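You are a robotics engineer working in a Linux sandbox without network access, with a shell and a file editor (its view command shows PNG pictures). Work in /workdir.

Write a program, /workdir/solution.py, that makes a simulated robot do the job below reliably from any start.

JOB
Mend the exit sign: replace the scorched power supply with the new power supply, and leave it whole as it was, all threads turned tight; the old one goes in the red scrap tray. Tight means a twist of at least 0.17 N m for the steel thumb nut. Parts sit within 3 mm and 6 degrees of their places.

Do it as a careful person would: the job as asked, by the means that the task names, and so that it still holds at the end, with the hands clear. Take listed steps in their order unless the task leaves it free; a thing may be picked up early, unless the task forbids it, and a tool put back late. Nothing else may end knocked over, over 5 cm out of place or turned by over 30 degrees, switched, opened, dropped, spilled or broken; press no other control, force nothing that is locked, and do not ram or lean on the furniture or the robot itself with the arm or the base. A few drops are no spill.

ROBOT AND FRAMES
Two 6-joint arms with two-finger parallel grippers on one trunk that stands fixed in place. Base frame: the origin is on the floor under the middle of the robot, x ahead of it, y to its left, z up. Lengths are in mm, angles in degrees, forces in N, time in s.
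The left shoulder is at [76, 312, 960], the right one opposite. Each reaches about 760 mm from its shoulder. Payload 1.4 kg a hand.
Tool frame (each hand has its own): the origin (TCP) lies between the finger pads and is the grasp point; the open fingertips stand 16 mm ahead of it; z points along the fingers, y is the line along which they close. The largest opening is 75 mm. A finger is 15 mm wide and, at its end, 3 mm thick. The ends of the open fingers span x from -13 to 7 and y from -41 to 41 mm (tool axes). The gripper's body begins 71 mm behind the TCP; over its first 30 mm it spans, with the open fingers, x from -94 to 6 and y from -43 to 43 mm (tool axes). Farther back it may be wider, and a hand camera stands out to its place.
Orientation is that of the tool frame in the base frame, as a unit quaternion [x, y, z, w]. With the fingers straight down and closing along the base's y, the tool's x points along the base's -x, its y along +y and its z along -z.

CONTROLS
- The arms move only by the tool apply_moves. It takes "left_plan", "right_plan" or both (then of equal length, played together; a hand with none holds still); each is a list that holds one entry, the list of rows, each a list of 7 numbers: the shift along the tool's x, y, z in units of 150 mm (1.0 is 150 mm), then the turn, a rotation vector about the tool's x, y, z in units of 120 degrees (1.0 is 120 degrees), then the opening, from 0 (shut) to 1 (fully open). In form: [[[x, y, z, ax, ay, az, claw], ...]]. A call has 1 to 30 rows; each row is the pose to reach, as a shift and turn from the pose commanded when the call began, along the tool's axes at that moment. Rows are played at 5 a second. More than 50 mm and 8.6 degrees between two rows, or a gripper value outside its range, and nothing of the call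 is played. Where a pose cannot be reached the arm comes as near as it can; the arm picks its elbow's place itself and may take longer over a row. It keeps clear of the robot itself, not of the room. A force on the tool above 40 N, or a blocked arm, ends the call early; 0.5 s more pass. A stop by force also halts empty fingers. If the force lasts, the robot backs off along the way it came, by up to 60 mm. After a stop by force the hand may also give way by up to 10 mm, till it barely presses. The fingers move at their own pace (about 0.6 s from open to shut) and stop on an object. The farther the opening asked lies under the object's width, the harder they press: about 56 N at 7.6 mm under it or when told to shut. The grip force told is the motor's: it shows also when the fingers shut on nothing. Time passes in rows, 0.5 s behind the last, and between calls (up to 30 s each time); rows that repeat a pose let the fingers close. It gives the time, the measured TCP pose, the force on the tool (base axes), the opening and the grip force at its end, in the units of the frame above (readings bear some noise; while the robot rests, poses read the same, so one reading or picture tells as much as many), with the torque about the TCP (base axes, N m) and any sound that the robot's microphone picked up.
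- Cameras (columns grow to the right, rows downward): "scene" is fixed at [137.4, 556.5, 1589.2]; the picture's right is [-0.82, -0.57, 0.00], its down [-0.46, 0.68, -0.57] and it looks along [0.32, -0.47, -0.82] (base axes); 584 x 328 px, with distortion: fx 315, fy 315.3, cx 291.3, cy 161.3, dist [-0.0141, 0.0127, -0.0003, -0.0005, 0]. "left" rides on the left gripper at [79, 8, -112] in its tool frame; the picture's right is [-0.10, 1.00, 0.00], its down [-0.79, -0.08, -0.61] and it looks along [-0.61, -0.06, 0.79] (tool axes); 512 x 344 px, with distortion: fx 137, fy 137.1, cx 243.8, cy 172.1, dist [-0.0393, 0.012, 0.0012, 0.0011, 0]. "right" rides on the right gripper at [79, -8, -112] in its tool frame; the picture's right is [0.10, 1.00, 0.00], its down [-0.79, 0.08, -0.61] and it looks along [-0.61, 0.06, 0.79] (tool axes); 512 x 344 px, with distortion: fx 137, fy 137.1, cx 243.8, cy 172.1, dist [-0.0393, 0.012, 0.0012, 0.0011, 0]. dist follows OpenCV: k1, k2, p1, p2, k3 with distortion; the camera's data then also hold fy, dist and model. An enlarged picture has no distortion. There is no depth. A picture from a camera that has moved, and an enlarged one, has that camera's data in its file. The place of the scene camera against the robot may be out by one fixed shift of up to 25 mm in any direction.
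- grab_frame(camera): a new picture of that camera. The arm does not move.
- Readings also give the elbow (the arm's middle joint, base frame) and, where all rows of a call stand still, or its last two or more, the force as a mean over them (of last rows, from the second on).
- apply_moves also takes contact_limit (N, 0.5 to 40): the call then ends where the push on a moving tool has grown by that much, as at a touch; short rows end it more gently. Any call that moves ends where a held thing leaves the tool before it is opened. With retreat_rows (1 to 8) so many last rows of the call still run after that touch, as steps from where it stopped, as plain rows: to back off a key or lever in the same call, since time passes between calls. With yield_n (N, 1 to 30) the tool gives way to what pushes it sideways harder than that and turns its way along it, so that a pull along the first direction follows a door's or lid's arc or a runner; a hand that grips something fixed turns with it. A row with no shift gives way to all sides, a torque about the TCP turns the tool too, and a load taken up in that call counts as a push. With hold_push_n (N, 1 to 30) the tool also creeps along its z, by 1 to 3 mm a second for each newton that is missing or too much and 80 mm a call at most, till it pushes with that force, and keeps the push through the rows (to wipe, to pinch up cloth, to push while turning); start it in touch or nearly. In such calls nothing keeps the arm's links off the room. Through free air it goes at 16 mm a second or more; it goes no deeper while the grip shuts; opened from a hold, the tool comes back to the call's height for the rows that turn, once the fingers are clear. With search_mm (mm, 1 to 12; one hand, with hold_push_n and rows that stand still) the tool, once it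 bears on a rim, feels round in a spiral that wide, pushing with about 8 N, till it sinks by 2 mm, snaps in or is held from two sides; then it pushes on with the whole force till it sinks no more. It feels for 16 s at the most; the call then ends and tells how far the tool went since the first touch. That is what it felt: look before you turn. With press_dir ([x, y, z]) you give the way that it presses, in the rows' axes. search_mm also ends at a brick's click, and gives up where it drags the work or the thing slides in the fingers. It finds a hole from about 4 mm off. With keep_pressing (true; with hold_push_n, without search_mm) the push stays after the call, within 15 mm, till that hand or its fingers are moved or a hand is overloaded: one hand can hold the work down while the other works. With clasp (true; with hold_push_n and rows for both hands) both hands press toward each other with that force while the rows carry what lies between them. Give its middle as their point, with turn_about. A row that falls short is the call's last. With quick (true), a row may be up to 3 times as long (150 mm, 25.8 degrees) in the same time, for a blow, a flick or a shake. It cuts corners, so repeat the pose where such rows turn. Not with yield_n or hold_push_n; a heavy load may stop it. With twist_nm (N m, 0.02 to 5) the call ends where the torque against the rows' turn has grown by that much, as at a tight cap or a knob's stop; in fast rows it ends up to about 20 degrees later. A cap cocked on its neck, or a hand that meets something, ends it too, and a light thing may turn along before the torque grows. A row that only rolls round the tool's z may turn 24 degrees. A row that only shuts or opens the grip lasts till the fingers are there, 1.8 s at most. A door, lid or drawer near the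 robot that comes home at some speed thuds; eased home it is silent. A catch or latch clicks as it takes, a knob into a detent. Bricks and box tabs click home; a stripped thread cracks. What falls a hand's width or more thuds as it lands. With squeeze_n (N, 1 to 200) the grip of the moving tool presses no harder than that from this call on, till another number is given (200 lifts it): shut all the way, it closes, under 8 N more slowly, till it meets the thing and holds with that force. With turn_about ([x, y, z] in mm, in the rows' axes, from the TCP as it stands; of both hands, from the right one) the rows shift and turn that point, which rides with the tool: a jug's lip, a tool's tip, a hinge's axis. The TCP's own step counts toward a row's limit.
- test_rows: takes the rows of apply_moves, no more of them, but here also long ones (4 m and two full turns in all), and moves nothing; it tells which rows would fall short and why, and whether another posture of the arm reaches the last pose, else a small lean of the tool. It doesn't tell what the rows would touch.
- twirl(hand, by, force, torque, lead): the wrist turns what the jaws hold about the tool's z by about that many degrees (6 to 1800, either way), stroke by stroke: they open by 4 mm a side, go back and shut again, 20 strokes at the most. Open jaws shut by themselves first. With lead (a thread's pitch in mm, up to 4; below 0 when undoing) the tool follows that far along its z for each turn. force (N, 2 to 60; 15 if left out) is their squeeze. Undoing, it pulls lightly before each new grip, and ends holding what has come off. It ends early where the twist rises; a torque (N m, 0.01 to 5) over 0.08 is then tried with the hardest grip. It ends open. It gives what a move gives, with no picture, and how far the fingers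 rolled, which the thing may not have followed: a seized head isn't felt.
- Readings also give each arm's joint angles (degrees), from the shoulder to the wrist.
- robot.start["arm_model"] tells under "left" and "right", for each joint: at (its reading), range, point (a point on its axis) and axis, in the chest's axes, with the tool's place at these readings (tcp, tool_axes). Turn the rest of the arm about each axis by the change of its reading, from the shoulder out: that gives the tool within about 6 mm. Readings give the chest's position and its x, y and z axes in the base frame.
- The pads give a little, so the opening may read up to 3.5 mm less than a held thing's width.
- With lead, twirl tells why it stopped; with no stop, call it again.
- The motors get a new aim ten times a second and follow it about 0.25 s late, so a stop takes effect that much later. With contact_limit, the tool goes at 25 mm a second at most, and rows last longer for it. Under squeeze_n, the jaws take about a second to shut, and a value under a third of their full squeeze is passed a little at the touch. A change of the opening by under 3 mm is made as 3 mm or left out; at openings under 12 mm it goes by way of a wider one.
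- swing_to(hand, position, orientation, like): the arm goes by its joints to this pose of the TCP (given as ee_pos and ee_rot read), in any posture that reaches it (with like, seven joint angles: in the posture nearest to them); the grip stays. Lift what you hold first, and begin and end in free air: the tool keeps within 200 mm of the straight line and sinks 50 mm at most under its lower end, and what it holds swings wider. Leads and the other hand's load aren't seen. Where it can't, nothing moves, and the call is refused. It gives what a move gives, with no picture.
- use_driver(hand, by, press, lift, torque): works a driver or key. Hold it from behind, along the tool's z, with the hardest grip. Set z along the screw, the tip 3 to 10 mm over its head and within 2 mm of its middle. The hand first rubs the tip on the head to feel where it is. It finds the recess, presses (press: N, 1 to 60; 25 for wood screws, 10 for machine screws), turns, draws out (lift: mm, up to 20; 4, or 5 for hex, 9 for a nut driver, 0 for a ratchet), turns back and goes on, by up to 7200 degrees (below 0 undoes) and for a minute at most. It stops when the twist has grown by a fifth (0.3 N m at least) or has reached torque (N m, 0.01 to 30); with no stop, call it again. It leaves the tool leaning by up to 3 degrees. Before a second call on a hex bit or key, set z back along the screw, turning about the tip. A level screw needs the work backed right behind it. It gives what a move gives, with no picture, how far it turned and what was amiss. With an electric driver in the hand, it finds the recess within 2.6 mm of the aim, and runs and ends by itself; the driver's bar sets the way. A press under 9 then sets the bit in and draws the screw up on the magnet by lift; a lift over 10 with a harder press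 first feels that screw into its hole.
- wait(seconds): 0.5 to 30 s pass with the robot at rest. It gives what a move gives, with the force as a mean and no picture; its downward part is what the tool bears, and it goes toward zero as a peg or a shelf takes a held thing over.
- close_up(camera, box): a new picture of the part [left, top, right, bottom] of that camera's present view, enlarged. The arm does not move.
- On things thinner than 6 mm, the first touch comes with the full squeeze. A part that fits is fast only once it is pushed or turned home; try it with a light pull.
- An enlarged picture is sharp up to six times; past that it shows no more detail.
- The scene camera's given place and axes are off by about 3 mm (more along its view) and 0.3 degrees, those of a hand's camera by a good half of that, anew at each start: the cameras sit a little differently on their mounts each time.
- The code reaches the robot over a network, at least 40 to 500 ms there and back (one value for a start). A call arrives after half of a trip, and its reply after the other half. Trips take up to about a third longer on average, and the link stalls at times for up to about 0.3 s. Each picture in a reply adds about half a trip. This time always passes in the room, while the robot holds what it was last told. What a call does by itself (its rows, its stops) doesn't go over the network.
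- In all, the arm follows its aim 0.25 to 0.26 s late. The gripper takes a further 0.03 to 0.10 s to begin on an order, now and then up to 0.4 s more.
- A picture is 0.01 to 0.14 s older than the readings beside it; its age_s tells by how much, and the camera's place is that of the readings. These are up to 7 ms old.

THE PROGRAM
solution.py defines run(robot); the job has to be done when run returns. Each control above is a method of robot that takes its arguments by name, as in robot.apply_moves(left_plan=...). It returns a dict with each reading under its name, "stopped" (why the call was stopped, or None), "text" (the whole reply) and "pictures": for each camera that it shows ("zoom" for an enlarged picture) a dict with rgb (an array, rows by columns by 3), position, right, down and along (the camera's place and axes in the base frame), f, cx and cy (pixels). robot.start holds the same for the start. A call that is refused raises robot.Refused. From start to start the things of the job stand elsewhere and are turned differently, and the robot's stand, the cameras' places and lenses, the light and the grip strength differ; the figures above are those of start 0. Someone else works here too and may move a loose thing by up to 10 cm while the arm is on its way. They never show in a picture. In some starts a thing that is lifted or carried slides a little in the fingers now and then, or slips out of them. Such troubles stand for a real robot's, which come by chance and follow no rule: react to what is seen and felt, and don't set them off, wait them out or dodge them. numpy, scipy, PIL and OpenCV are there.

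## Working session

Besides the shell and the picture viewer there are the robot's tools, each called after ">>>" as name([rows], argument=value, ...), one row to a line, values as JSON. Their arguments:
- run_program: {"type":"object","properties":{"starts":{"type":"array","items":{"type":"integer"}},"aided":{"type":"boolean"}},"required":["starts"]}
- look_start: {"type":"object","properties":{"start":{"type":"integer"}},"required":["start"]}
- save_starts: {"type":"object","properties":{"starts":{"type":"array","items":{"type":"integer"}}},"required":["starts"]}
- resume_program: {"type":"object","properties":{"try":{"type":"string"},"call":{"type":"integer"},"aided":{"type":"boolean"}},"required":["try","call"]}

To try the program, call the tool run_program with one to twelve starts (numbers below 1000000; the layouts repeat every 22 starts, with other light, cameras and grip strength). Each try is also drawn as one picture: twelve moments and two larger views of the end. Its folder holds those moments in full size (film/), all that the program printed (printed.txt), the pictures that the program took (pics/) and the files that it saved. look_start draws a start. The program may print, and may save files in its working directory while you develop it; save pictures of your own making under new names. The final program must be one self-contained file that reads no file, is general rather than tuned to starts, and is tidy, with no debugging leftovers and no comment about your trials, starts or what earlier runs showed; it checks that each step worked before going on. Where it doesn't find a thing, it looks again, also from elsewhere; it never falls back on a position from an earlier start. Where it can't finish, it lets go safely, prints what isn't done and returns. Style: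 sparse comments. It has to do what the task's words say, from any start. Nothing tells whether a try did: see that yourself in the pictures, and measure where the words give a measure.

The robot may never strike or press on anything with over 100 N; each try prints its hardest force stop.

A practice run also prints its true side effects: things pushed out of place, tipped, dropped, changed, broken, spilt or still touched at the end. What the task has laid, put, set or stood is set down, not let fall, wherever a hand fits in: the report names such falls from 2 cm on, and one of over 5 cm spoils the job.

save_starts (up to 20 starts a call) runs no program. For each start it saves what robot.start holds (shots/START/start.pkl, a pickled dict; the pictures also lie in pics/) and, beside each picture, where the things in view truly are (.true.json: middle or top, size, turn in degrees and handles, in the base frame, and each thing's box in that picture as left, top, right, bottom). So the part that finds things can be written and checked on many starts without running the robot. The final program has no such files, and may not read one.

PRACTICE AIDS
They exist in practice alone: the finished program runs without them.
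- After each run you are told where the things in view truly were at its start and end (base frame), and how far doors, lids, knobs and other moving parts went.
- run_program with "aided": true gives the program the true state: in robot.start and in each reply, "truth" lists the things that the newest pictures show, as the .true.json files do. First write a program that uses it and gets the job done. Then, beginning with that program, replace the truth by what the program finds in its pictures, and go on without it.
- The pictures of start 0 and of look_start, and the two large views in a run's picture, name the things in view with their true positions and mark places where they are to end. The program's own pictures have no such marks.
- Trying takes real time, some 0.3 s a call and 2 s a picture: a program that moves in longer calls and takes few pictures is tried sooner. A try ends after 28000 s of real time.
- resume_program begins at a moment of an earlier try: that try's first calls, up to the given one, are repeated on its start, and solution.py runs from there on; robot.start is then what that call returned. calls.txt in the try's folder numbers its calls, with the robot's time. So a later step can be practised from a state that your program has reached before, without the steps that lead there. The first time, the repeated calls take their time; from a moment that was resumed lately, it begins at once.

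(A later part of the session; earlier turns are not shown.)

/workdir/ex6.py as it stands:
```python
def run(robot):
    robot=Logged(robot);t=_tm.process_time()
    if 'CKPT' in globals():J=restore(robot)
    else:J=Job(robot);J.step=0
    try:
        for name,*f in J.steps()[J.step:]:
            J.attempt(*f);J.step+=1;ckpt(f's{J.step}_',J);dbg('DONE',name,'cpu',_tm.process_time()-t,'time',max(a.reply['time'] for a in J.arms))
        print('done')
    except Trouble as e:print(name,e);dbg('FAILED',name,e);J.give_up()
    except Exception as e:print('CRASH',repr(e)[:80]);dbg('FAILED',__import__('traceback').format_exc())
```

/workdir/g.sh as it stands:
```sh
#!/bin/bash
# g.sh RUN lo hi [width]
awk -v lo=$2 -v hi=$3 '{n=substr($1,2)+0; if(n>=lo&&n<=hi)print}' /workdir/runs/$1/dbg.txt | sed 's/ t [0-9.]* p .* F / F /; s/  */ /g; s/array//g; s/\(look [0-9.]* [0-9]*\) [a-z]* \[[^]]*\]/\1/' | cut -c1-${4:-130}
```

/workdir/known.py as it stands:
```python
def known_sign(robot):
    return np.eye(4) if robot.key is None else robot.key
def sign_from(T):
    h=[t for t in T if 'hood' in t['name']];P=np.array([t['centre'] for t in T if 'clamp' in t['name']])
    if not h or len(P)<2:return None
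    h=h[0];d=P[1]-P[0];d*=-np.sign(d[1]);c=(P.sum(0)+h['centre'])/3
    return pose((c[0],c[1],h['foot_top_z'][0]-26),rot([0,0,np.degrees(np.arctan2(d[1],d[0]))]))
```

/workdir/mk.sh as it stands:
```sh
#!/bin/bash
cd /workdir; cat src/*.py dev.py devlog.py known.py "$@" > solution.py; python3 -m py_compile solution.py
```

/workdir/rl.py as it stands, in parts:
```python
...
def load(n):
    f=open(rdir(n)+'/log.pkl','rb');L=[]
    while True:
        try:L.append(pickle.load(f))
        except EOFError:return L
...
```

>>> run_program(starts=[133,134])

```text
start 133: the program ran to its end; ended at 1240 s after 403 calls; force stops 0; side effects: none; picture: runs/056_start133/film.png
truly, at the start (base frame, mm): green sign hood middle [512.0, 46.0, 781.0], turned -83.0 degrees; black end clamp middle [497.0, 173.0, 783.0], turned -83.0 degrees; black end clamp middle [527.0, -81.0, 783.0], turned 97.0 degrees; new power supply middle [372.0, 361.0, 749.0], turned -148.0 degrees; steel thumb nut middle [496.0, 179.0, 811.0], turned -83.0 degrees; steel thumb nut middle [528.0, -87.0, 811.0], turned -83.0 degrees; scrap tray top [457.0, -273.0, 741.0], turned -62.0 degrees; blue plug lead middle [342.0, 462.0, 740.0]; red plug lead middle [328.0, 576.0, 740.0]; blue barrel plug middle [424.0, 505.0, 744.0], turned -83.0 degrees; blue barrel plug middle [432.0, 439.0, 744.0], turned -83.0 degrees; red barrel plug middle [419.0, 553.0, 744.0], turned -83.0 degrees; red scrap tray middle [457.0, -273.0, 752.0], turned -62.0 degrees; red barrel plug middle [411.0, 619.0, 744.0], turned -83.0 degrees; exit sign leaflet middle [658.0, 46.0, 886.0], turned -82.0 degrees
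truly, at the end (base frame, mm): green sign hood middle [512.0, 46.0, 781.0], turned -83.0 degrees; black end clamp middle [497.0, 174.0, 783.0], turned -83.0 degrees; black end clamp middle [526.0, -82.0, 783.0], turned 97.0 degrees; new power supply middle [512.0, 46.0, 770.0], turned -83.0 degrees; steel thumb nut middle [496.0, 179.0, 811.0], turned -177.0 degrees; steel thumb nut middle [528.0, -87.0, 811.0], turned -60.0 degrees; scorched power supply middle [454.0, -275.0, 753.0], turned -121.0 degrees; scrap tray top [457.0, -273.0, 741.0], turned -62.0 degrees; red scrap tray middle [457.0, -273.0, 752.0], turned -62.0 degrees; blue plug lead middle [342.0, 462.0, 740.0]; blue barrel plug middle [432.0, 439.0, 744.0], turned -83.0 degrees; blue barrel plug middle [424.0, 505.0, 744.0], turned -83.0 degrees; red barrel plug middle [419.0, 553.0, 744.0], turned -83.0 degrees; red plug lead middle [328.0, 576.0, 740.0]
The exit sign is mended.

start 134: the program ran to its end; ended at 1218 s after 410 calls; force stops 0; side effects: none; picture: runs/056_start134/film.png
truly, at the start (base frame, mm): green sign hood middle [515.0, 88.0, 788.0], turned -91.0 degrees; black end clamp middle [518.0, 216.0, 790.0], turned -91.0 degrees; black end clamp middle [512.0, -40.0, 790.0], turned 89.0 degrees; new power supply middle [534.0, 402.0, 756.0], turned -31.0 degrees; steel thumb nut middle [518.0, 222.0, 818.0], turned -91.0 degrees; steel thumb nut middle [511.0, -46.0, 818.0], turned -91.0 degrees; scrap tray top [454.0, -165.0, 748.0], turned -120.0 degrees; red scrap tray middle [454.0, -165.0, 759.0], turned -120.0 degrees; exit sign leaflet middle [654.0, 191.0, 893.0], turned -88.0 degrees; blue barrel plug middle [492.0, 488.0, 751.0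], turned -91.0 degrees; blue plug lead middle [406.0, 523.0, 747.0]; blue barrel plug middle [494.0, 554.0, 751.0], turned -92.0 degrees
truly, at the end (base frame, mm): green sign hood middle [515.0, 88.0, 788.0], turned -91.0 degrees; black end clamp middle [518.0, 216.0, 790.0], turned -91.0 degrees; black end clamp middle [511.0, -40.0, 790.0], turned 89.0 degrees; new power supply middle [515.0, 88.0, 777.0], turned -92.0 degrees; steel thumb nut middle [518.0, 222.0, 818.0], turned -96.0 degrees; steel thumb nut middle [511.0, -46.0, 818.0], turned -75.0 degrees; scorched power supply middle [443.0, -156.0, 760.0], turned -30.0 degrees; scrap tray top [454.0, -165.0, 748.0], turned -120.0 degrees; red scrap tray middle [454.0, -165.0, 759.0], turned -120.0 degrees; exit sign leaflet middle [654.0, 191.0, 893.0], turned -88.0 degrees; blue plug lead middle [406.0, 523.0, 747.0]; blue barrel plug middle [492.0, 488.0, 751.0], turned -91.0 degrees; blue barrel plug middle [494.0, 554.0, 751.0], turned -92.0 degrees
The exit sign is mended.
```

```bash
cd /workdir; ./mk.sh ex6.py
```

```text
(no output)
```

>>> run_program(starts=[135,137,138,139,140,142,143,144,145,146,147,148])

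```text
start 135: the program ran to its end; ended at 1180 s after 382 calls; force stops 0; side effects: none; picture: runs/057_start135/film.png
truly, at the start (base frame, mm): green sign hood middle [484.0, 106.0, 792.0], turned -83.0 degrees; black end clamp middle [470.0, 234.0, 795.0], turned -83.0 degrees; black end clamp middle [499.0, -21.0, 795.0], turned 97.0 degrees; new power supply middle [465.0, 407.0, 760.0], turned 77.0 degrees; steel thumb nut middle [469.0, 240.0, 823.0], turned -83.0 degrees; steel thumb nut middle [500.0, -27.0, 823.0], turned -83.0 degrees; scrap tray top [601.0, -185.0, 752.0], turned -77.0 degrees; blue plug lead middle [315.0, 522.0, 751.0]; blue barrel plug middle [405.0, 499.0, 755.0], turned -83.0 degrees; red plug lead middle [301.0, 637.0, 751.0]; blue barrel plug middle [397.0, 565.0, 755.0], turned -83.0 degrees; red barrel plug middle [391.0, 614.0, 755.0], turned -83.0 degrees; red barrel plug middle [384.0, 679.0, 755.0], turned -83.0 degrees; red scrap tray middle [601.0, -185.0, 763.0], turned -77.0 degrees
truly, at the end (base frame, mm): green sign hood middle [485.0, 107.0, 792.0], turned -83.0 degrees; black end clamp middle [469.0, 234.0, 795.0], turned -84.0 degrees; black end clamp middle [499.0, -22.0, 795.0], turned 97.0 degrees; new power supply middle [484.0, 106.0, 781.0], turned -83.0 degrees; steel thumb nut middle [469.0, 240.0, 823.0], turned 159.0 degrees; steel thumb nut middle [500.0, -27.0, 823.0], turned -62.0 degrees; scorched power supply middle [600.0, -186.0, 764.0], turned -152.0 degrees; scrap tray top [601.0, -185.0, 752.0], turned -77.0 degrees; exit sign leaflet middle [632.0, 209.0, 897.0], turned -84.0 degrees; blue barrel plug middle [405.0, 499.0, 755.0], turned -83.0 degrees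; blue plug lead middle [315.0, 522.0, 751.0]; red scrap tray middle [601.0, -185.0, 763.0], turned -77.0 degrees; blue barrel plug middle [397.0, 565.0, 755.0], turned -83.0 degrees
done

start 137: the program ran to its end; ended at 1844 s after 573 calls; force stops 0; side effects: exit clamp on the floor; picture: runs/057_start137/film.png
truly, at the start (base frame, mm): green sign hood middle [508.0, -51.0, 777.0], turned -92.0 degrees; black end clamp middle [512.0, 77.0, 779.0], turned -92.0 degrees; black end clamp middle [504.0, -179.0, 779.0], turned 88.0 degrees; new power supply middle [570.0, 222.0, 745.0], turned 94.0 degrees; steel thumb nut middle [512.0, 83.0, 807.0], turned -92.0 degrees; steel thumb nut middle [504.0, -185.0, 807.0], turned -92.0 degrees; scrap tray top [406.0, -346.0, 737.0], turned -120.0 degrees; blue plug lead middle [401.0, 385.0, 736.0]; red plug lead middle [404.0, 500.0, 736.0]; blue barrel plug middle [489.0, 415.0, 740.0], turned -92.0 degrees; red barrel plug middle [490.0, 464.0, 740.0], turned -92.0 degrees; blue barrel plug middle [487.0, 349.0, 740.0], turned -92.0 degrees; red barrel plug middle [492.0, 530.0, 740.0], turned -92.0 degrees; red scrap tray middle [406.0, -346.0, 748.0], turned -120.0 degrees; exit sign leaflet middle [632.0, -57.0, 882.0], turned -91.0 degrees
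truly, at the end (base frame, mm): green sign hood middle [507.0, -52.0, 777.0], turned -92.0 degrees; black end clamp middle [167.0, 254.0, 16.0], turned 62.0 degrees; black end clamp middle [401.0, -188.0, 753.0], turned 73.0 degrees; new power supply middle [508.0, -51.0, 766.0], turned -92.0 degrees; steel thumb nut middle [519.0, 165.0, 740.0], turned 171.0 degrees; steel thumb nut middle [495.0, -267.0, 740.0], turned -90.0 degrees; scorched power supply middle [404.0, -347.0, 749.0], turned -106.0 degrees; scrap tray top [406.0, -346.0, 737.0], turned -120.0 degrees; red scrap tray middle [406.0, -346.0, 748.0], turned -120.0 degrees; blue plug lead middle [401.0, 385.0, 736.0]; blue barrel plug middle [487.0, 349.0, 740.0], turned -92.0 degrees; blue barrel plug middle [489.0, 415.0, 740.0], turned -92.0 degrees; red plug lead middle [404.0, 500.0, 736.0]; exit sign leaflet middle [632.0, -57.0, 882.0], turned -91.0 degrees; red barrel plug middle [490.0, 464.0, 740.0], turned -92.0 degrees; red barrel plug middle [492.0, 530.0, 740.0], turned -92.0 degrees
put in the left end clamp there is no way to move the left end clamp

start 138: the program ran to its end; ended at 1234 s after 386 calls; force stops 0; side effects: none; picture: runs/057_start138/film.png
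truly, at the start (base frame, mm): green sign hood middle [528.0, 33.0, 788.0], turned -95.0 degrees; black end clamp middle [539.0, 160.0, 791.0], turned -95.0 degrees; black end clamp middle [516.0, -95.0, 791.0], turned 85.0 degrees; new power supply middle [444.0, 377.0, 756.0], turned -14.0 degrees; steel thumb nut middle [539.0, 166.0, 819.0], turned -95.0 degrees; steel thumb nut middle [516.0, -101.0, 819.0], turned -95.0 degrees; scrap tray top [492.0, -290.0, 748.0], turned -64.0 degrees; blue plug lead middle [446.0, 474.0, 748.0]; red plug lead middle [456.0, 589.0, 748.0]; red scrap tray middle [492.0, -290.0, 759.0], turned -64.0 degrees; blue barrel plug middle [530.0, 434.0, 751.0], turned -95.0 degrees; blue barrel plug middle [535.0, 499.0, 751.0], turned -95.0 degrees; red barrel plug middle [540.0, 548.0, 751.0], turned -95.0 degrees; red barrel plug middle [545.0, 614.0, 751.0], turned -95.0 degrees; exit sign leaflet middle [672.0, 31.0, 894.0], turned -92.0 degrees
truly, at the end (base frame, mm): green sign hood middle [528.0, 33.0, 788.0], turned -95.0 degrees; black end clamp middle [538.0, 160.0, 791.0], turned -95.0 degrees; black end clamp middle [516.0, -95.0, 791.0], turned 84.0 degrees; new power supply middle [528.0, 33.0, 778.0], turned -95.0 degrees; steel thumb nut middle [539.0, 166.0, 819.0], turned 119.0 degrees; steel thumb nut middle [516.0, -101.0, 819.0], turned -119.0 degrees; scorched power supply middle [489.0, -291.0, 760.0], turned -138.0 degrees; scrap tray top [492.0, -290.0, 748.0], turned -64.0 degrees; red scrap tray middle [492.0, -290.0, 759.0], turned -64.0 degrees; blue plug lead middle [446.0, 474.0, 748.0]; blue barrel plug middle [530.0, 434.0, 751.0], turned -95.0 degrees; blue barrel plug middle [535.0,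 499.0, 751.0], turned -95.0 degrees
done

start 139: the program ran to its end; ended at 1264 s after 411 calls; force stops 0; side effects: none; picture: runs/057_start139/film.png
truly, at the start (base frame, mm): green sign hood middle [506.0, 103.0, 785.0], turned -84.0 degrees; black end clamp middle [494.0, 231.0, 788.0], turned -84.0 degrees; black end clamp middle [518.0, -24.0, 788.0], turned 96.0 degrees; new power supply middle [348.0, 182.0, 753.0], turned -141.0 degrees; steel thumb nut middle [493.0, 237.0, 816.0], turned -84.0 degrees; steel thumb nut middle [519.0, -30.0, 816.0], turned -84.0 degrees; scrap tray top [591.0, -170.0, 745.0], turned -81.0 degrees; blue plug lead middle [345.0, 522.0, 744.0]; blue barrel plug middle [434.0, 498.0, 748.0], turned -84.0 degrees; red plug lead middle [334.0, 637.0, 744.0]; blue barrel plug middle [428.0, 563.0, 748.0], turned -84.0 degrees; red barrel plug middle [423.0, 612.0, 748.0], turned -84.0 degrees; red barrel plug middle [417.0, 678.0, 748.0], turned -84.0 degrees; red scrap tray middle [591.0, -170.0, 756.0], turned -81.0 degrees
truly, at the end (base frame, mm): green sign hood middle [506.0, 103.0, 785.0], turned -84.0 degrees; black end clamp middle [493.0, 230.0, 788.0], turned -85.0 degrees; black end clamp middle [518.0, -25.0, 788.0], turned 96.0 degrees; new power supply middle [506.0, 103.0, 774.0], turned -85.0 degrees; steel thumb nut middle [493.0, 237.0, 816.0], turned 150.0 degrees; steel thumb nut middle [519.0, -30.0, 816.0], turned -100.0 degrees; scorched power supply middle [591.0, -171.0, 757.0], turned 69.0 degrees; scrap tray top [591.0, -170.0, 745.0], turned -81.0 degrees; exit sign leaflet middle [646.0, 220.0, 890.0], turned -86.0 degrees; blue barrel plug middle [434.0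, 498.0, 748.0], turned -84.0 degrees; blue plug lead middle [345.0, 522.0, 744.0]; red scrap tray middle [591.0, -170.0, 756.0], turned -81.0 degrees; blue barrel plug middle [428.0, 563.0, 748.0], turned -84.0 degrees
done

start 140: the program ran to its end; ended at 1190 s after 393 calls; force stops 0; side effects: none; picture: runs/057_start140/film.png
truly, at the start (base frame, mm): green sign hood middle [490.0, 25.0, 793.0], turned -88.0 degrees; black end clamp middle [486.0, 152.0, 796.0], turned -88.0 degrees; black end clamp middle [495.0, -103.0, 796.0], turned 92.0 degrees; new power supply middle [473.0, 255.0, 761.0], turned 179.0 degrees; steel thumb nut middle [485.0, 158.0, 824.0], turned -88.0 degrees; steel thumb nut middle [495.0, -109.0, 824.0], turned -88.0 degrees; scrap tray top [456.0, -286.0, 753.0], turned -110.0 degrees; blue plug lead middle [354.0, 452.0, 752.0]; red plug lead middle [351.0, 568.0, 752.0]; blue barrel plug middle [442.0, 423.0, 756.0], turned -88.0 degrees; blue barrel plug middle [440.0, 489.0, 756.0], turned -88.0 degrees; red barrel plug middle [438.0, 537.0, 756.0], turned -88.0 degrees; red scrap tray middle [456.0, -286.0, 764.0], turned -110.0 degrees; red barrel plug middle [436.0, 603.0, 756.0], turned -88.0 degrees; exit sign leaflet middle [640.0, 65.0, 898.0], turned -91.0 degrees
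truly, at the end (base frame, mm): green sign hood middle [490.0, 25.0, 793.0], turned -88.0 degrees; black end clamp middle [485.0, 153.0, 796.0], turned -88.0 degrees; black end clamp middle [494.0, -104.0, 796.0], turned 92.0 degrees; new power supply middle [490.0, 25.0, 782.0], turned -88.0 degrees; steel thumb nut middle [485.0, 158.0, 824.0], turned 156.0 degrees; steel thumb nut middle [495.0, -109.0, 824.0], turned -71.0 degrees; scorched power supply middle [455.0, -286.0, 765.0], turned -110.0 degrees; scrap tray top [456.0, -286.0, 753.0], turned -110.0 degrees; red scrap tray middle [456.0, -286.0, 764.0], turned -110.0 degrees; blue barrel plug middle [442.0, 423.0, 756.0], turned -88.0 degrees; blue plug lead middle [354.0, 452.0, 752.0]; blue barrel plug middle [440.0, 489.0, 756.0], turned -88.0 degrees; exit sign leaflet middle [640.0, 65.0, 898.0], turned -91.0 degrees; red barrel plug middle [438.0, 537.0, 756.0], turned -88.0 degrees; red plug lead middle [351.0, 568.0, 752.0]
done

start 142: the program ran to its end; ended at 1185 s after 382 calls; force stops 0; side effects: none; picture: runs/057_start142/film.png
truly, at the start (base frame, mm): green sign hood middle [483.0, 133.0, 792.0], turned -83.0 degrees; black end clamp middle [468.0, 260.0, 795.0], turned -83.0 degrees; black end clamp middle [498.0, 6.0, 795.0], turned 97.0 degrees; new power supply middle [383.0, 400.0, 760.0], turned -77.0 degrees; steel thumb nut middle [467.0, 266.0, 823.0], turned -83.0 degrees; steel thumb nut middle [499.0, 0.0, 823.0], turned -83.0 degrees; scrap tray top [473.0, -147.0, 752.0], turned -111.0 degrees; blue plug lead middle [313.0, 548.0, 751.0]; red scrap tray middle [473.0, -147.0, 763.0], turned -111.0 degrees; blue barrel plug middle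 [403.0, 526.0, 755.0], turned -83.0 degrees; red plug lead middle [299.0, 663.0, 751.0]; blue barrel plug middle [395.0, 591.0, 755.0], turned -83.0 degrees; red barrel plug middle [389.0, 640.0, 755.0], turned -83.0 degrees; red barrel plug middle [382.0, 705.0, 755.0], turned -83.0 degrees; exit sign leaflet middle [616.0, 147.0, 897.0], turned -81.0 degrees
truly, at the end (base frame, mm): green sign hood middle [483.0, 133.0, 792.0], turned -83.0 degrees; black end clamp middle [467.0, 259.0, 795.0], turned -83.0 degrees; black end clamp middle [498.0, 5.0, 795.0], turned 97.0 degrees; new power supply middle [483.0, 133.0, 781.0], turned -83.0 degrees; steel thumb nut middle [499.0, 0.0, 823.0], turned -72.0 degrees; scorched power supply middle [460.0, -143.0, 764.0], turned -51.0 degrees; scrap tray top [473.0, -147.0, 752.0], turned -111.0 degrees; red scrap tray middle [473.0, -147.0, 763.0], turned -111.0 degrees; exit sign leaflet middle [616.0, 147.0, 897.0], turned -81.0 degrees; blue barrel plug middle [403.0, 526.0, 755.0], turned -83.0 degrees; blue plug lead middle [313.0, 548.0, 751.0]
done

start 143: the program ran to its end; ended at 1305 s after 415 calls; force stops 0; side effects: none; picture: runs/057_start143/film.png
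truly, at the start (base frame, mm): green sign hood middle [480.0, 7.0, 783.0], turned -85.0 degrees; black end clamp middle [469.0, 135.0, 785.0], turned -85.0 degrees; black end clamp middle [490.0, -120.0, 785.0], turned 95.0 degrees; new power supply middle [352.0, 215.0, 751.0], turned -36.0 degrees; steel thumb nut middle [469.0, 141.0, 813.0], turned -85.0 degrees; steel thumb nut middle [491.0, -126.0, 813.0], turned -85.0 degrees; scrap tray top [461.0, -309.0, 743.0], turned -107.0 degrees; red scrap tray middle [461.0, -309.0, 754.0], turned -107.0 degrees; exit sign leaflet middle [610.0, -77.0, 888.0], turned -85.0 degrees; blue barrel plug middle [414.0, 403.0, 746.0], turned -85.0 degrees; blue plug lead middle [324.0, 428.0, 742.0]; blue barrel plug middle [408.0, 468.0, 746.0], turned -85.0 degrees
truly, at the end (base frame, mm): green sign hood middle [480.0, 7.0, 783.0], turned -85.0 degrees; black end clamp middle [469.0, 135.0, 785.0], turned -85.0 degrees; black end clamp middle [490.0, -121.0, 785.0], turned 95.0 degrees; new power supply middle [480.0, 7.0, 772.0], turned -86.0 degrees; steel thumb nut middle [469.0, 141.0, 813.0], turned 159.0 degrees; steel thumb nut middle [491.0, -126.0, 813.0], turned -116.0 degrees; scorched power supply middle [457.0, -310.0, 755.0], turned -122.0 degrees; scrap tray top [461.0, -309.0, 743.0], turned -107.0 degrees; red scrap tray middle [461.0, -309.0, 754.0], turned -107.0 degrees; blue barrel plug middle [414.0, 403.0, 746.0], turned -85.0 degrees; blue plug lead middle [324.0, 428.0, 742.0]; exit sign leaflet middle [610.0, -77.0, 888.0], turned -85.0 degrees; blue barrel plug middle [408.0, 468.0, 746.0], turned -85.0 degrees; red barrel plug middle [404.0, 517.0, 746.0], turned -85.0 degrees; red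 plug lead middle [315.0, 543.0, 742.0]
done

start 144: the program ran to its end; ended at 1221 s after 388 calls; force stops 0; side effects: none; picture: runs/057_start144/film.png
truly, at the start (base frame, mm): green sign hood middle [469.0, 80.0, 784.0], turned -86.0 degrees; black end clamp middle [459.0, 207.0, 787.0], turned -86.0 degrees; black end clamp middle [478.0, -48.0, 787.0], turned 94.0 degrees; new power supply middle [377.0, 120.0, 752.0], turned -75.0 degrees; steel thumb nut middle [458.0, 213.0, 815.0], turned -86.0 degrees; steel thumb nut middle [479.0, -54.0, 815.0], turned -86.0 degrees; scrap tray top [462.0, -233.0, 744.0], turned -110.0 degrees; exit sign leaflet middle [614.0, 84.0, 889.0], turned -84.0 degrees; red scrap tray middle [462.0, -233.0, 755.0], turned -110.0 degrees; blue barrel plug middle [405.0, 476.0, 747.0], turned -86.0 degrees; blue plug lead middle [316.0, 502.0, 743.0]; blue barrel plug middle [400.0, 541.0, 747.0], turned -86.0 degrees
truly, at the end (base frame, mm): green sign hood middle [469.0, 80.0, 784.0], turned -86.0 degrees; black end clamp middle [458.0, 208.0, 787.0], turned -86.0 degrees; black end clamp middle [479.0, -48.0, 787.0], turned 94.0 degrees; new power supply middle [469.0, 80.0, 773.0], turned -86.0 degrees; steel thumb nut middle [458.0, 213.0, 815.0], turned 158.0 degrees; steel thumb nut middle [479.0, -54.0, 815.0], turned -50.0 degrees; scorched power supply middle [458.0, -236.0, 756.0], turned -113.0 degrees; scrap tray top [461.0, -233.0, 744.0], turned -110.0 degrees; red scrap tray middle [461.0, -233.0, 755.0], turned -110.0 degrees; exit sign leaflet middle [614.0, 84.0, 889.0], turned -84.0 degrees; blue barrel plug middle [405.0, 476.0, 747.0], turned -86.0 degrees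; blue plug lead middle [316.0, 502.0, 743.0]; blue barrel plug middle [400.0, 541.0, 747.0], turned -86.0 degrees
done

start 145: the program ran to its end; ended at 1305 s after 425 calls; force stops 0; side effects: none; picture: runs/057_start145/film.png
truly, at the start (base frame, mm): green sign hood middle [490.0, -260.0, 781.0], turned -131.0 degrees; black end clamp middle [574.0, -163.0, 784.0], turned -131.0 degrees; black end clamp middle [407.0, -357.0, 784.0], turned 49.0 degrees; new power supply middle [403.0, -126.0, 749.0], turned 169.0 degrees; steel thumb nut middle [578.0, -159.0, 812.0], turned -131.0 degrees; steel thumb nut middle [403.0, -362.0, 812.0], turned -131.0 degrees; scrap tray top [223.0, -408.0, 741.0], turned -112.0 degrees; red scrap tray middle [223.0, -408.0, 752.0], turned -112.0 degrees; exit sign leaflet middle [635.0, -309.0, 886.0], turned -130.0 degrees
truly, at the end (base frame, mm): green sign hood middle [490.0, -260.0, 781.0], turned -131.0 degrees; black end clamp middle [572.0, -163.0, 784.0], turned -131.0 degrees; black end clamp middle [405.0, -357.0, 784.0], turned 49.0 degrees; new power supply middle [490.0, -260.0, 770.0], turned -131.0 degrees; steel thumb nut middle [578.0, -159.0, 812.0], turned 126.0 degrees; steel thumb nut middle [403.0, -362.0, 812.0], turned -145.0 degrees; scorched power supply middle [220.0, -407.0, 753.0], turned -126.0 degrees; scrap tray top [223.0, -408.0, 741.0], turned -112.0 degrees; red scrap tray middle [223.0, -408.0, 752.0], turned -112.0 degrees; exit sign leaflet middle [635.0, -309.0, 886.0], turned -130.0 degrees
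done

start 146: the program ran to its end; ended at 1442 s after 486 calls; force stops 0; side effects: none; picture: runs/057_start146/film.png
truly, at the start (base frame, mm): green sign hood middle [513.0, 90.0, 782.0], turned -86.0 degrees; black end clamp middle [505.0, 218.0, 784.0], turned -86.0 degrees; black end clamp middle [522.0, -37.0, 784.0], turned 94.0 degrees; new power supply middle [414.0, 292.0, 750.0], turned 40.0 degrees; steel thumb nut middle [504.0, 224.0, 812.0], turned -86.0 degrees; steel thumb nut middle [522.0, -43.0, 812.0], turned -86.0 degrees; scrap tray top [492.0, -197.0, 742.0], turned -107.0 degrees; blue plug lead middle [364.0, 514.0, 741.0]; red plug lead middle [356.0, 629.0, 741.0]; blue barrel plug middle [453.0, 487.0, 745.0], turned -86.0 degrees; blue barrel plug middle [448.0, 553.0, 745.0], turned -86.0 degrees; red barrel plug middle [445.0, 601.0, 745.0], turned -86.0 degrees; red scrap tray middle [492.0, -197.0, 753.0], turned -107.0 degrees; red barrel plug middle [441.0, 667.0, 745.0], turned -86.0 degrees; exit sign leaflet middle [659.0, 110.0, 887.0], turned -87.0 degrees
truly, at the end (base frame, mm): green sign hood middle [513.0, 91.0, 782.0], turned -86.0 degrees; black end clamp middle [504.0, 219.0, 784.0], turned -86.0 degrees; black end clamp middle [521.0, -38.0, 784.0], turned 94.0 degrees; new power supply middle [513.0, 90.0, 771.0], turned -86.0 degrees; steel thumb nut middle [504.0, 224.0, 812.0], turned 151.0 degrees; steel thumb nut middle [522.0, -43.0, 812.0], turned 166.0 degrees; scorched power supply middle [490.0, -199.0, 754.0], turned 88.0 degrees; scrap tray top [492.0, -197.0, 742.0], turned -107.0 degrees; red scrap tray middle [492.0, -197.0, 753.0], turned -107.0 degrees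; exit sign leaflet middle [659.0, 110.0, 887.0], turned -87.0 degrees; blue barrel plug middle [453.0, 487.0, 745.0], turned -86.0 degrees; blue plug lead middle [364.0, 514.0, 741.0]; blue barrel plug middle [448.0, 553.0, 745.0], turned -86.0 degrees
done

start 147: the program ran to its end; ended at 1221 s after 384 calls; force stops 0; side effects: none; picture: runs/057_start147/film.png
truly, at the start (base frame, mm): green sign hood middle [514.0, 83.0, 778.0], turned -85.0 degrees; black end clamp middle [503.0, 211.0, 780.0], turned -85.0 degrees; black end clamp middle [524.0, -45.0, 780.0], turned 95.0 degrees; new power supply middle [357.0, 85.0, 746.0], turned -24.0 degrees; steel thumb nut middle [503.0, 217.0, 808.0], turned -85.0 degrees; steel thumb nut middle [524.0, -51.0, 808.0], turned -85.0 degrees; scrap tray top [460.0, -173.0, 738.0], turned -107.0 degrees; blue plug lead middle [358.0, 504.0, 737.0]; red scrap tray middle [460.0, -173.0, 749.0], turned -107.0 degrees; red plug lead middle [349.0, 619.0, 737.0]; blue barrel plug middle [448.0, 478.0, 741.0], turned -85.0 degrees; blue barrel plug middle [442.0, 544.0, 741.0], turned -85.0 degrees; red barrel plug middle [438.0, 593.0, 741.0], turned -85.0 degrees; red barrel plug middle [433.0, 659.0, 741.0], turned -85.0 degrees
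truly, at the end (base frame, mm): green sign hood middle [514.0, 83.0, 778.0], turned -85.0 degrees; black end clamp middle [502.0, 211.0, 780.0], turned -85.0 degrees; black end clamp middle [523.0, -44.0, 780.0], turned 95.0 degrees; new power supply middle [514.0, 83.0, 767.0], turned -85.0 degrees; steel thumb nut middle [503.0, 217.0, 808.0], turned 145.0 degrees; steel thumb nut middle [524.0, -51.0, 808.0], turned -79.0 degrees; scorched power supply middle [459.0, -175.0, 750.0], turned -107.0 degrees; scrap tray top [460.0, -173.0, 738.0], turned -107.0 degrees; red scrap tray middle [460.0, -173.0, 749.0], turned -107.0 degrees; exit sign leaflet middle [639.0, 193.0, 883.0], turned -82.0 degrees; blue plug lead middle [358.0, 504.0, 737.0]; blue barrel plug middle [448.0, 478.0, 741.0], turned -85.0 degrees; blue barrel plug middle [442.0, 544.0, 741.0], turned -85.0 degrees
done

start 148: the program ran to its end; ended at 1290 s after 386 calls; force stops 0; side effects: none; picture: runs/057_start148/film.png
truly, at the start (base frame, mm): green sign hood middle [499.0, 68.0, 792.0], turned -84.0 degrees; black end clamp middle [486.0, 195.0, 795.0], turned -84.0 degrees; black end clamp middle [513.0, -60.0, 795.0], turned 96.0 degrees; new power supply middle [501.0, 391.0, 760.0], turned 6.0 degrees; steel thumb nut middle [486.0, 201.0, 823.0], turned -84.0 degrees; steel thumb nut middle [513.0, -66.0, 823.0], turned -84.0 degrees; scrap tray top [469.0, -255.0, 752.0], turned -105.0 degrees; blue plug lead middle [335.0, 485.0, 751.0]; red plug lead middle [324.0, 600.0, 751.0]; blue barrel plug middle [425.0, 462.0, 755.0], turned -84.0 degrees; blue barrel plug middle [418.0, 527.0, 755.0], turned -84.0 degrees; red barrel plug middle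 [413.0, 576.0, 755.0], turned -84.0 degrees; red barrel plug middle [407.0, 642.0, 755.0], turned -84.0 degrees; red scrap tray middle [469.0, -255.0, 763.0], turned -105.0 degrees; exit sign leaflet middle [636.0, 20.0, 897.0], turned -87.0 degrees
truly, at the end (base frame, mm): green sign hood middle [500.0, 68.0, 792.0], turned -84.0 degrees; black end clamp middle [486.0, 195.0, 795.0], turned -82.0 degrees; black end clamp middle [513.0, -60.0, 795.0], turned 96.0 degrees; new power supply middle [499.0, 68.0, 781.0], turned -84.0 degrees; steel thumb nut middle [486.0, 201.0, 823.0], turned 166.0 degrees; steel thumb nut middle [513.0, -66.0, 823.0], turned -74.0 degrees; scorched power supply middle [469.0, -255.0, 764.0], turned -120.0 degrees; scrap tray top [469.0, -255.0, 752.0], turned -105.0 degrees; red scrap tray middle [469.0, -255.0, 763.0], turned -105.0 degrees; blue barrel plug middle [425.0, 462.0, 755.0], turned -84.0 degrees; blue plug lead middle [335.0, 485.0, 751.0]; blue barrel plug middle [418.0, 527.0, 755.0], turned -84.0 degrees; exit sign leaflet middle [636.0, 20.0, 897.0], turned -87.0 degrees; red barrel plug middle [413.0, 576.0, 755.0], turned -84.0 degrees
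done
```

```bash
cd /workdir; python3 sm.py 057 | sed 's/| label[^|]*//' | cut -c1-420
```

```text
057_start135 taps 2 1 1 1 1 6 | seat 0.2 1.1 0.6 0.8 6.0 6.3 | fin 0.8 1.0 1.3 1.0 0.6 | tight 0.4 0.49 | push 10 | badlooks 0 | low
    [148]pop; [171]snap
057_start137 taps 2 1 | seat 0.1 0.8 | fin | tight | push 10 | badlooks 1 | low 391:hood0.39 392:hood0.35 529:hood0.15 532:hood0.18 1228:clamp0.04 1230:clamp0.0 6351:clamp0.21 6353:clamp0.25 11917:clamp0.39 11919:clamp0.39
    [145]thud stopped in row 13 (left hand): the held thing left the ; [145]stopped in row 13 (left hand): the held thing left the tool; the comma; [167]pop; [201]snap; [208]the hood is not where it was; [222]the hood is not where it was; [282]the left end clamp is not where it was; [361]the left end clamp is not where it was; [443]the left end clamp is not where it was; [489]the left end clamp is not where it was; [
057_start138 taps 6 1 1 1 1 1 | seat 0.3 1.2 1.1 0.4 6.2 6.2 | fin 0.9 0.7 1.3 0.5 0.5 | tight 0.4 0.43 | push 10 | badlooks 0 | low
    [152]pop; [186]snap
057_start139 taps 1 1 1 1 5 6 | seat 0.2 1.5 1.3 0.4 6.4 6.5 | fin 1.1 1.5 1.3 0.9 1.0 | tight 0.36 0.46 | push 10 18 | badlooks 0 | low
    [148]pop; [193]snap
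057_start140 taps 1 1 1 1 1 6 | seat 0.3 1.1 0.8 0.6 6.0 6.6 | fin 0.9 0.7 1.2 0.7 0.9 | tight 0.45 0.45 | push 10 | badlooks 0 | low
    [149]pop; [178]snap
057_start142 taps 3 1 4 2 1 1 | seat 0.2 1.1 0.8 0.2 5.5 6.1 | fin 0.4 1.1 0.5 0.3 0.4 | tight 0.34 0.45 | push 10 18 | badlooks 0 | low
    [149]pop; [174]snap
057_start143 taps 3 1 1 1 1 2 | seat 0.5 0.6 0.6 0.3 6.1 6.0 | fin 0.6 0.6 0.3 0.2 0.2 | tight 0.34 0.41 | push 10 | badlooks 0 | low 415:nut0.6
    [149]pop stopped in row 9 (right hand): the held thing left the t; [149]stopped in row 9 (right hand): the held thing left the tool; the comma; [197]snap
057_start144 taps 1 1 1 1 1 2 | seat 0.2 1.2 0.8 0.3 5.9 6.5 | fin 0.9 0.7 0.8 0.8 0.5 | tight 0.34 0.35 | push 10 18 | badlooks 0 | low 93:supply0.61 111:supply0.12 113:supply0.08
    [149]a pose is out of the right arm's reach; [155]pop; [165]the new supply is not where it was; [191]snap
057_start145 taps 1 1 1 1 1 2 | seat 0.2 0.9 0.5 0.9 5.9 5.4 | fin 1.1 0.7 0.5 0.2 0.6 | tight 0.47 0.47 | push 10 | badlooks 5 | low 209:hood0.24 211:hood0.25
    [163]pop; [182]snap; [188]the hood is not where it was
057_start146 taps 1 1 1 1 1 1 | seat 0.2 0.8 0.6 0.6 5.4 6.3 | fin 0.4 0.3 0.8 0.5 0.3 | tight 0.35 0.5 | push 10 18 | badlooks 1 | low 280:stud0.03 729:nut0.25 740:nut0.3 742:nut0.27 1837:nut0.15 1839:nut0.22 2835:nut0.39 2840:nut0.45 2884:nut0.58
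    [109]stopped in row 6 (right hand): the held thing left the tool;; [109]stopped in row 6 (right hand): the held thing left the tool; the comma; [141]the right thumb nut is not where it was; [210]pop; [244]snap; [293]the right thumb nut is not where it was
057_start147 taps 1 1 2 1 4 1 | seat 0.4 1.0 0.5 0.5 5.6 6.3 | fin 0.9 1.0 1.1 0.6 0.7 | tight 0.4 0.4 | push 10 | badlooks 0 | low 203:nut0.46 204:nut0.58
    [154]pop; [174]snap
057_start148 taps 1 1 1 1 3 1 | seat 0.1 1.2 0.8 0.7 5.8 6.6 | fin 0.8 0.3 0.8 0.5 1.0 | tight 0.44 0.34 | push 10 18 0 18 | badlooks 0 | low 297:nut0.59
    [152]pop; [176]snap
```

View /workdir/runs/057_start137/film.png

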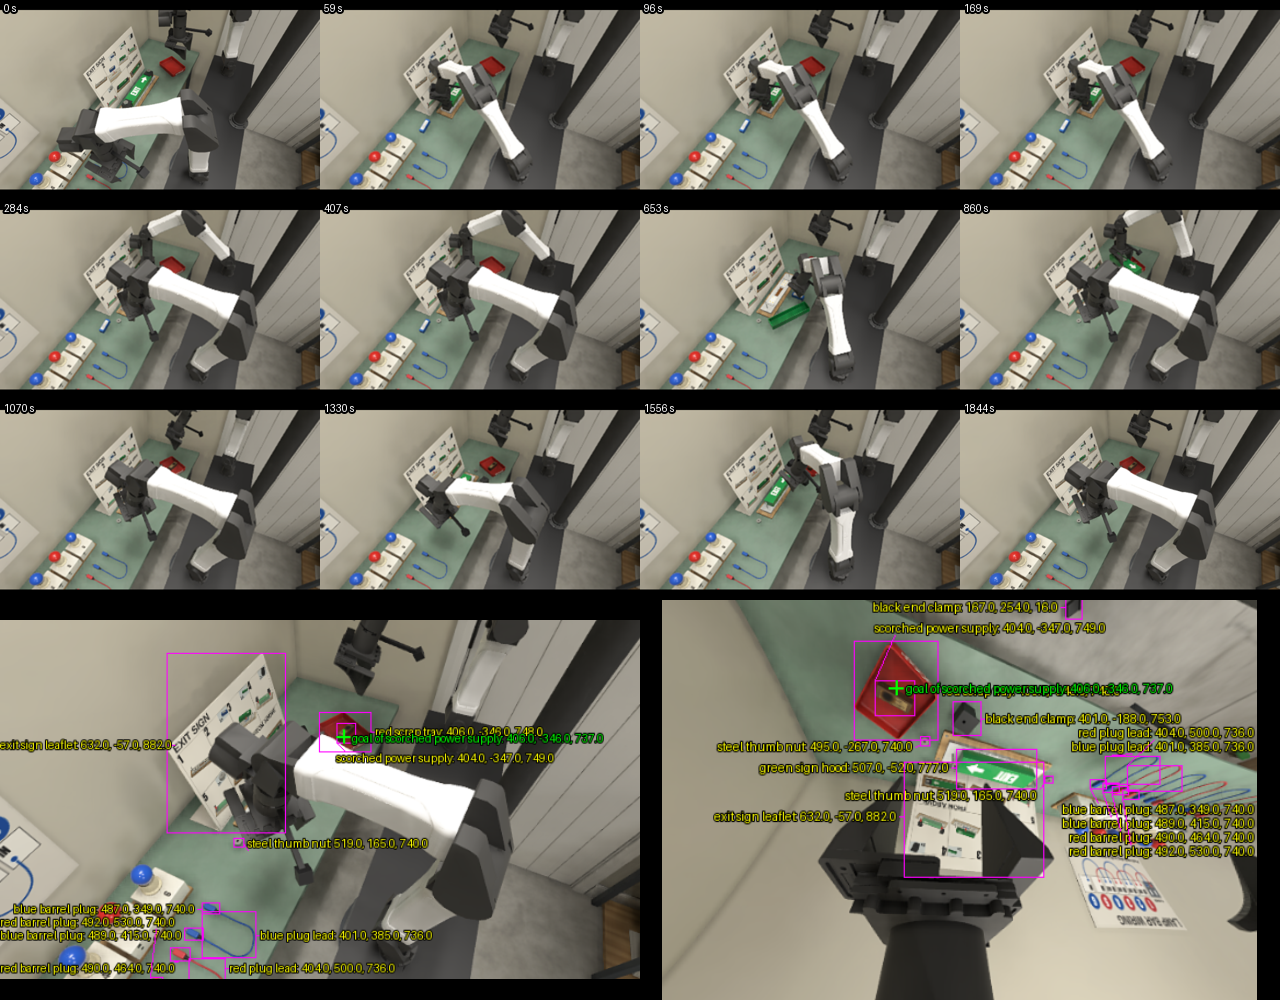

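```bash
cd /workdir && ./g.sh 057_start137 112 156 200 | grep -v route | head -50; sed -n 138,156p runs/057_start137/calls.txt; ls runs/057_start137/pics | sed -n 40,62p | tr '\n' ' '
```

```text
[113] fit61 look 0.99 377 [ 1.62 1.1 0.86 0.07 0. -0.06]
[113] fit62 right end clamp 0.9 81 [-0.12 0.07 -0.1 -0.12 0.12 0.06]
[113] reach right end clamp [ 1.25 -0.78 -1.36]
[116] arrived [0.54 2.87 1.63 0.65 0.32 0.18]
[117] fit63 look 0.96 387 [ 0.79 0.44 0.23 -0.03 -0.06 0.05]
[117] fit64 right end clamp 0.93 90 [-1.05 0.38 -5.37 0.58 1.64 -0.08]
[118] down [ 0.41 -2.33 -0.69 -0.27 -0.19 -0.12] F [-1.4, -1.6, 5.9] T [-0.04, 0.07, 0.0] w 41.5 32.2 
[120] fit65 look 0.95 402 [ 0.93 0.21 -0.34 -0.1 -0.15 0.01]
[120] fit66 right end clamp 1.0 127 [ 0.4 0.12 0.02 -0.03 -0.01 0.04]
[120] CKPT s4_
[120] DONE take off the right end clamp cpu 42.47 time 498.6
[120] plan left end clamp 3.71 22 [('left', ([-3., -0., 39.]), 20, ([-144., -174.]), 0, -90)]
[121] arrived [ 0.84 0.86 -3.08 -0.69 -0.04 0.07]
[122] arrived [-2.87 -2.68 -1.68 -0.67 0.31 -0.14]
[123] fit67 look 1.0 446 [-1.42 -0.4 -0.01 0.37 0.11 0.21]
[123] fit68 left end clamp 0.94 81 [-0.01 0.06 0.2 0.02 -0.37 -0.07]
[125] fit69 look 0.97 377 [ 0.8 -0.14 0.24 0.08 0.07 -0.06]
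[125] fit70 left end clamp 1.0 102 [-0.11 0.12 0.18 -0.08 0.47 -0.13]
[125] reach left end clamp [-0.75 1.85 1.11]
[128] arrived [-1.09 2.21 2.61 0.3 -0.35 -0.04]
[129] fit71 look 0.96 322 [-2.02 1.27 0.05 -0.01 0. 0.1 ]
[129] fit72 left end clamp 0.98 72 [ 0.42 -0.07 -0.5 0.12 0.13 -0.11]
[130] down [-1.71 -2.46 0.15 -0.24 0.24 -0.16] F [-1.6, 0.0, 5.3] T [0.18, -0.06, 0.06] w 41.5 32.5 
[132] fit73 look 0.95 285 [-0.16 0.11 -0.35 -0.08 0.03 -0.12]
[132] fit74 left end clamp 0.95 85 [ 1.47 -0.52 0.1 -0.01 -0.06 -0.73]
[132] CKPT s5_
[132] DONE take off the left end clamp cpu 46.1 time 531.8
[132] plan hood 5.23 22 [('left', ([-34., -0., 33.]), 25, ([-192., -102.]), 0, -90)]
[133] arrived [ 1.04 -0.21 -0.76 -0.38 -0.02 0.12]
[134] fit75 look 0.97 339 [-0.39 -0.93 -0.47 0.09 0.09 -0.1 ]
[134] fit76 hood 0.97 227 [ 0.12 -0.07 -0.13 -0.08 -0.04 -0.05]
[134] label 3.55 5.56
[136] fit77 look 0.93 289 [-0.37 -0.25 -0.41 0.11 0.14 -0.07]
[136] fit78 hood 0.98 220 [ 0.18 -0.08 -0.13 -0.11 -0.1 -0.04]
[136] label 0.0 0.0
[136] reach hood [1.79 1.59 4.55]
[138] fit79 look 0.93 306 [-2.14 0.8 -0.67 0.05 0.12 0.09]
[138] fit80 hood 0.97 224 [ 0.21 -0.1 -0.11 -0.07 -0.11 -0.06]
[138] label 0.0 0.0
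[138] reach hood [0.97 0.1 3.22]
[140] fit81 look 0.95 330 [-2.6 0.94 -0.74 0.02 0.1 0.23]
[140] fit82 hood 0.97 238 [ 0.22 -0.12 -0.08 -0.01 -0.14 -0.08]
[140] label 0.0 0.0
[140] reach hood [-1.22 -1.62 -4.71]
[142] fit83 look 0.93 301 [-2.29 0.05 -1.82 -0.11 0.09 0.14]
[142] fit84 hood 0.97 223 [ 0.21 -0.15 -0.03 -0.03 -0.15 -0.11]
[142] label 0.0 0.0
[142] reach hood [-0.78 1.47 0.13]
[145] !! apply_moves thud stopped in row 13 (left hand): the held thing left the tool; the commanded pose is now the measured one None
[145] TROUBLE stopped in row 13 (left hand): the held thing left the tool; the commanded pose is now the measured one
138 542.1 s close_up
139 543.8 s apply_moves
140 544.1 s close_up
141 545.9 s apply_moves
142 546.2 s close_up
143 548.3 s apply_moves
144 550.5 s apply_moves
145 554.3 s apply_moves
146 555.6 s wait
147 556.8 s apply_moves
148 558.1 s wait
149 559.1 s swing_to
150 563.6 s apply_moves
151 563.9 s close_up
152 564.6 s close_up
153 565.2 s close_up
154 565.6 s close_up
155 566.4 s close_up
156 571.2 s close_up
026_zoom.png 028_zoom.json 028_zoom.png 087_zoom.json 087_zoom.png 090_zoom.json 090_zoom.png 094_zoom.json 094_zoom.png 096_zoom.json 096_zoom.png 144_zoom.json 144_zoom.png 147_zoom.json 147_zoom.png 149_zoom.json 149_zoom.png 151_zoom.json 151_zoom.png 156_zoom.json 156_zoom.png 159_zoom.json 159_zoom.png 
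```

```bash
cd /workdir && cat rl.py | head -30; cat mt.py; ./g.sh 057_start137 146 290 220 | grep -E "plan|TROUBLE|meeting|find|handed|!!|DONE" | head -30
```

```text
import pickle,numpy as np,glob,json
from PIL import Image
from scipy.spatial.transform import Rotation as Rot
np.set_printoptions(precision=2,suppress=True,linewidth=200)
def rdir(n): n=str(n).split("_"); return glob.glob(f"/workdir/runs/{int(n[0]):03d}_"+("start"+n[1] if len(n)>1 else "*"))[0]
def load(n):
    f=open(rdir(n)+'/log.pkl','rb');L=[]
    while True:
        try:L.append(pickle.load(f))
        except EOFError:return L
def pic(fn):
    p=json.load(open(fn[:-4]+'.json'))
    for k in('position','right','down','along','dist'):
        if k in p:p[k]=np.array(p[k],float)
    p['rgb']=np.array(Image.open(fn).convert('RGB'));return p
import sys
from PIL import Image, ImageDraw
out=sys.argv[1]; n=int(sys.argv[2]); sc=float(sys.argv[3])
ims=[]
for f in sys.argv[4:]:
    im=Image.open(f).convert('RGB')
    if sc!=1: im=im.resize((int(im.size[0]*sc),int(im.size[1]*sc)),Image.LANCZOS)
    ImageDraw.Draw(im).text((4,4),'/'.join(f.split('/')[1:]).replace('pics/',''),fill=(255,0,255)); ims.append(im)
w=max(i.size[0] for i in ims);h=max(i.size[1] for i in ims)
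M=Image.new('RGB',(w*n,h*((len(ims)+n-1)//n)))
for k,im in enumerate(ims): M.paste(im,((k%n)*w,(k//n)*h))
M.save(out)
[156] find hood [(0.57, (90, 0, 0), 216, ([ -95., -149., -0., 0., 0., 146.]))] []
[158] find hood [(0.87, (180, 0, 0), 336, ([-143., -165., 49., 10., 34., 142.]))] []
[159] DONE take off the hood cpu 58.66 time 563.6
[159] plan scorched supply 0.0 22 [('right', ([ 3., -0., 26.]), 20, ([298., -93.]), -13, 77)]
[167] !! apply_moves pop None None
[173] DONE put the scorched supply in the tray cpu 60.37 time 609.4
[173] plan new supply 36.76 22 [('left', ([-2., 1., 26.]), 14, ([ 24., -114.]), 90, 0), ('left', ([-24., -0., 26.]), 25, ([0., 0.]), 0, -90)]
[201] !! apply_moves snap None None
[204] DONE put in the new supply cpu 68.28 time 682.5
[204] plan hood 10.63 22 [('right', ([-49., -0., 31.]), 20, ([ 120., -186.]), 180, 90)]
[208] TROUBLE the hood is not where it was
[218] find hood [(0.82, (180, 0, 0), 514, ([-115., -184., 50., -27., 6., -35.]))] []
[219] plan hood 11.54 22 [('right', ([49., -0., 31.]), 20, ([360., 102.]), -150, -60)]
[222] TROUBLE the hood is not where it was
[232] find hood [(0.82, (180, 0, 0), 652, ([-143., -165., 49., 9., 35., 141.]))] []
[234] find hood [(0.54, (90, 0, 0), 794, ([ -94., -149., 0., 0., 0., 146.]))] []
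[236] find hood [(0.82, (180, 0, 0), 918, ([-143., -164., 49., 9., 35., 141.]))] []
[238] find hood [(0.37, (180, 0, 0), 1048, ([-122., -178., 41., -0., -0., -34.]))] []
[240] find hood [(0.81, (180, 0, 0), 1182, ([-119., -129., 0., -0., 0., -34.]))] []
[241] plan hood 6.95 22 [('left', ([-49., -0., 31.]), 20, ([ 24., -174.]), 0, -90)]
[249] meeting 5.1 [-60. -60. 210.] [ 0. 0.95 -0.31] [([ 15., 26., 139., -67., 34., 102.]), ([ 21., 39., 121., -64., 42., 102.])]
[254] handed [ 0.64 0.44 1.15 0.57 0.14 -0.03] F [-1.6, -1.0, 0.9] T [0.18, -0.14, -0.04] w 55.8 27.2 
[255] plan hood 7.23 22 [('right', ([17., -1., 33.]), 20, ([360., 54.]), 150, 59)]
[262] plan hood 13.73 22 [('right', ([11., -0., 34.]), 5, ([0., 0.]), 0, 90)]
[278] DONE put in the hood cpu 114.03 time 875.2
[278] plan left end clamp 0.74 22 [('left', ([-3., -0., 39.]), 20, ([-134., 0.]), 0, -90)]
[282] TROUBLE the left end clamp is not where it was
```

```bash
cd /workdir && python3 - <<'E'
from rl import *
import os
L=load('57_137')
cu=[n for n,name,kw,r in L if name=='close_up']
fs=sorted(glob.glob('runs/057_start137/pics/*zoom.png'))
print(len(cu),len(fs))
m=dict(zip(cu,fs))
sel=[m[n] for n in (153,155,157,217,231,239,247,281) if n in m]
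print([n for n in cu if 240<n<290])
os.system('python3 mt.py tmp/m1.png 3 0.8 '+' '.join(sel))
E
```

```text
328 328
[241, 244, 246, 249, 259, 262, 265, 267, 272, 275, 278, 281, 282, 287, 288, 289]
```

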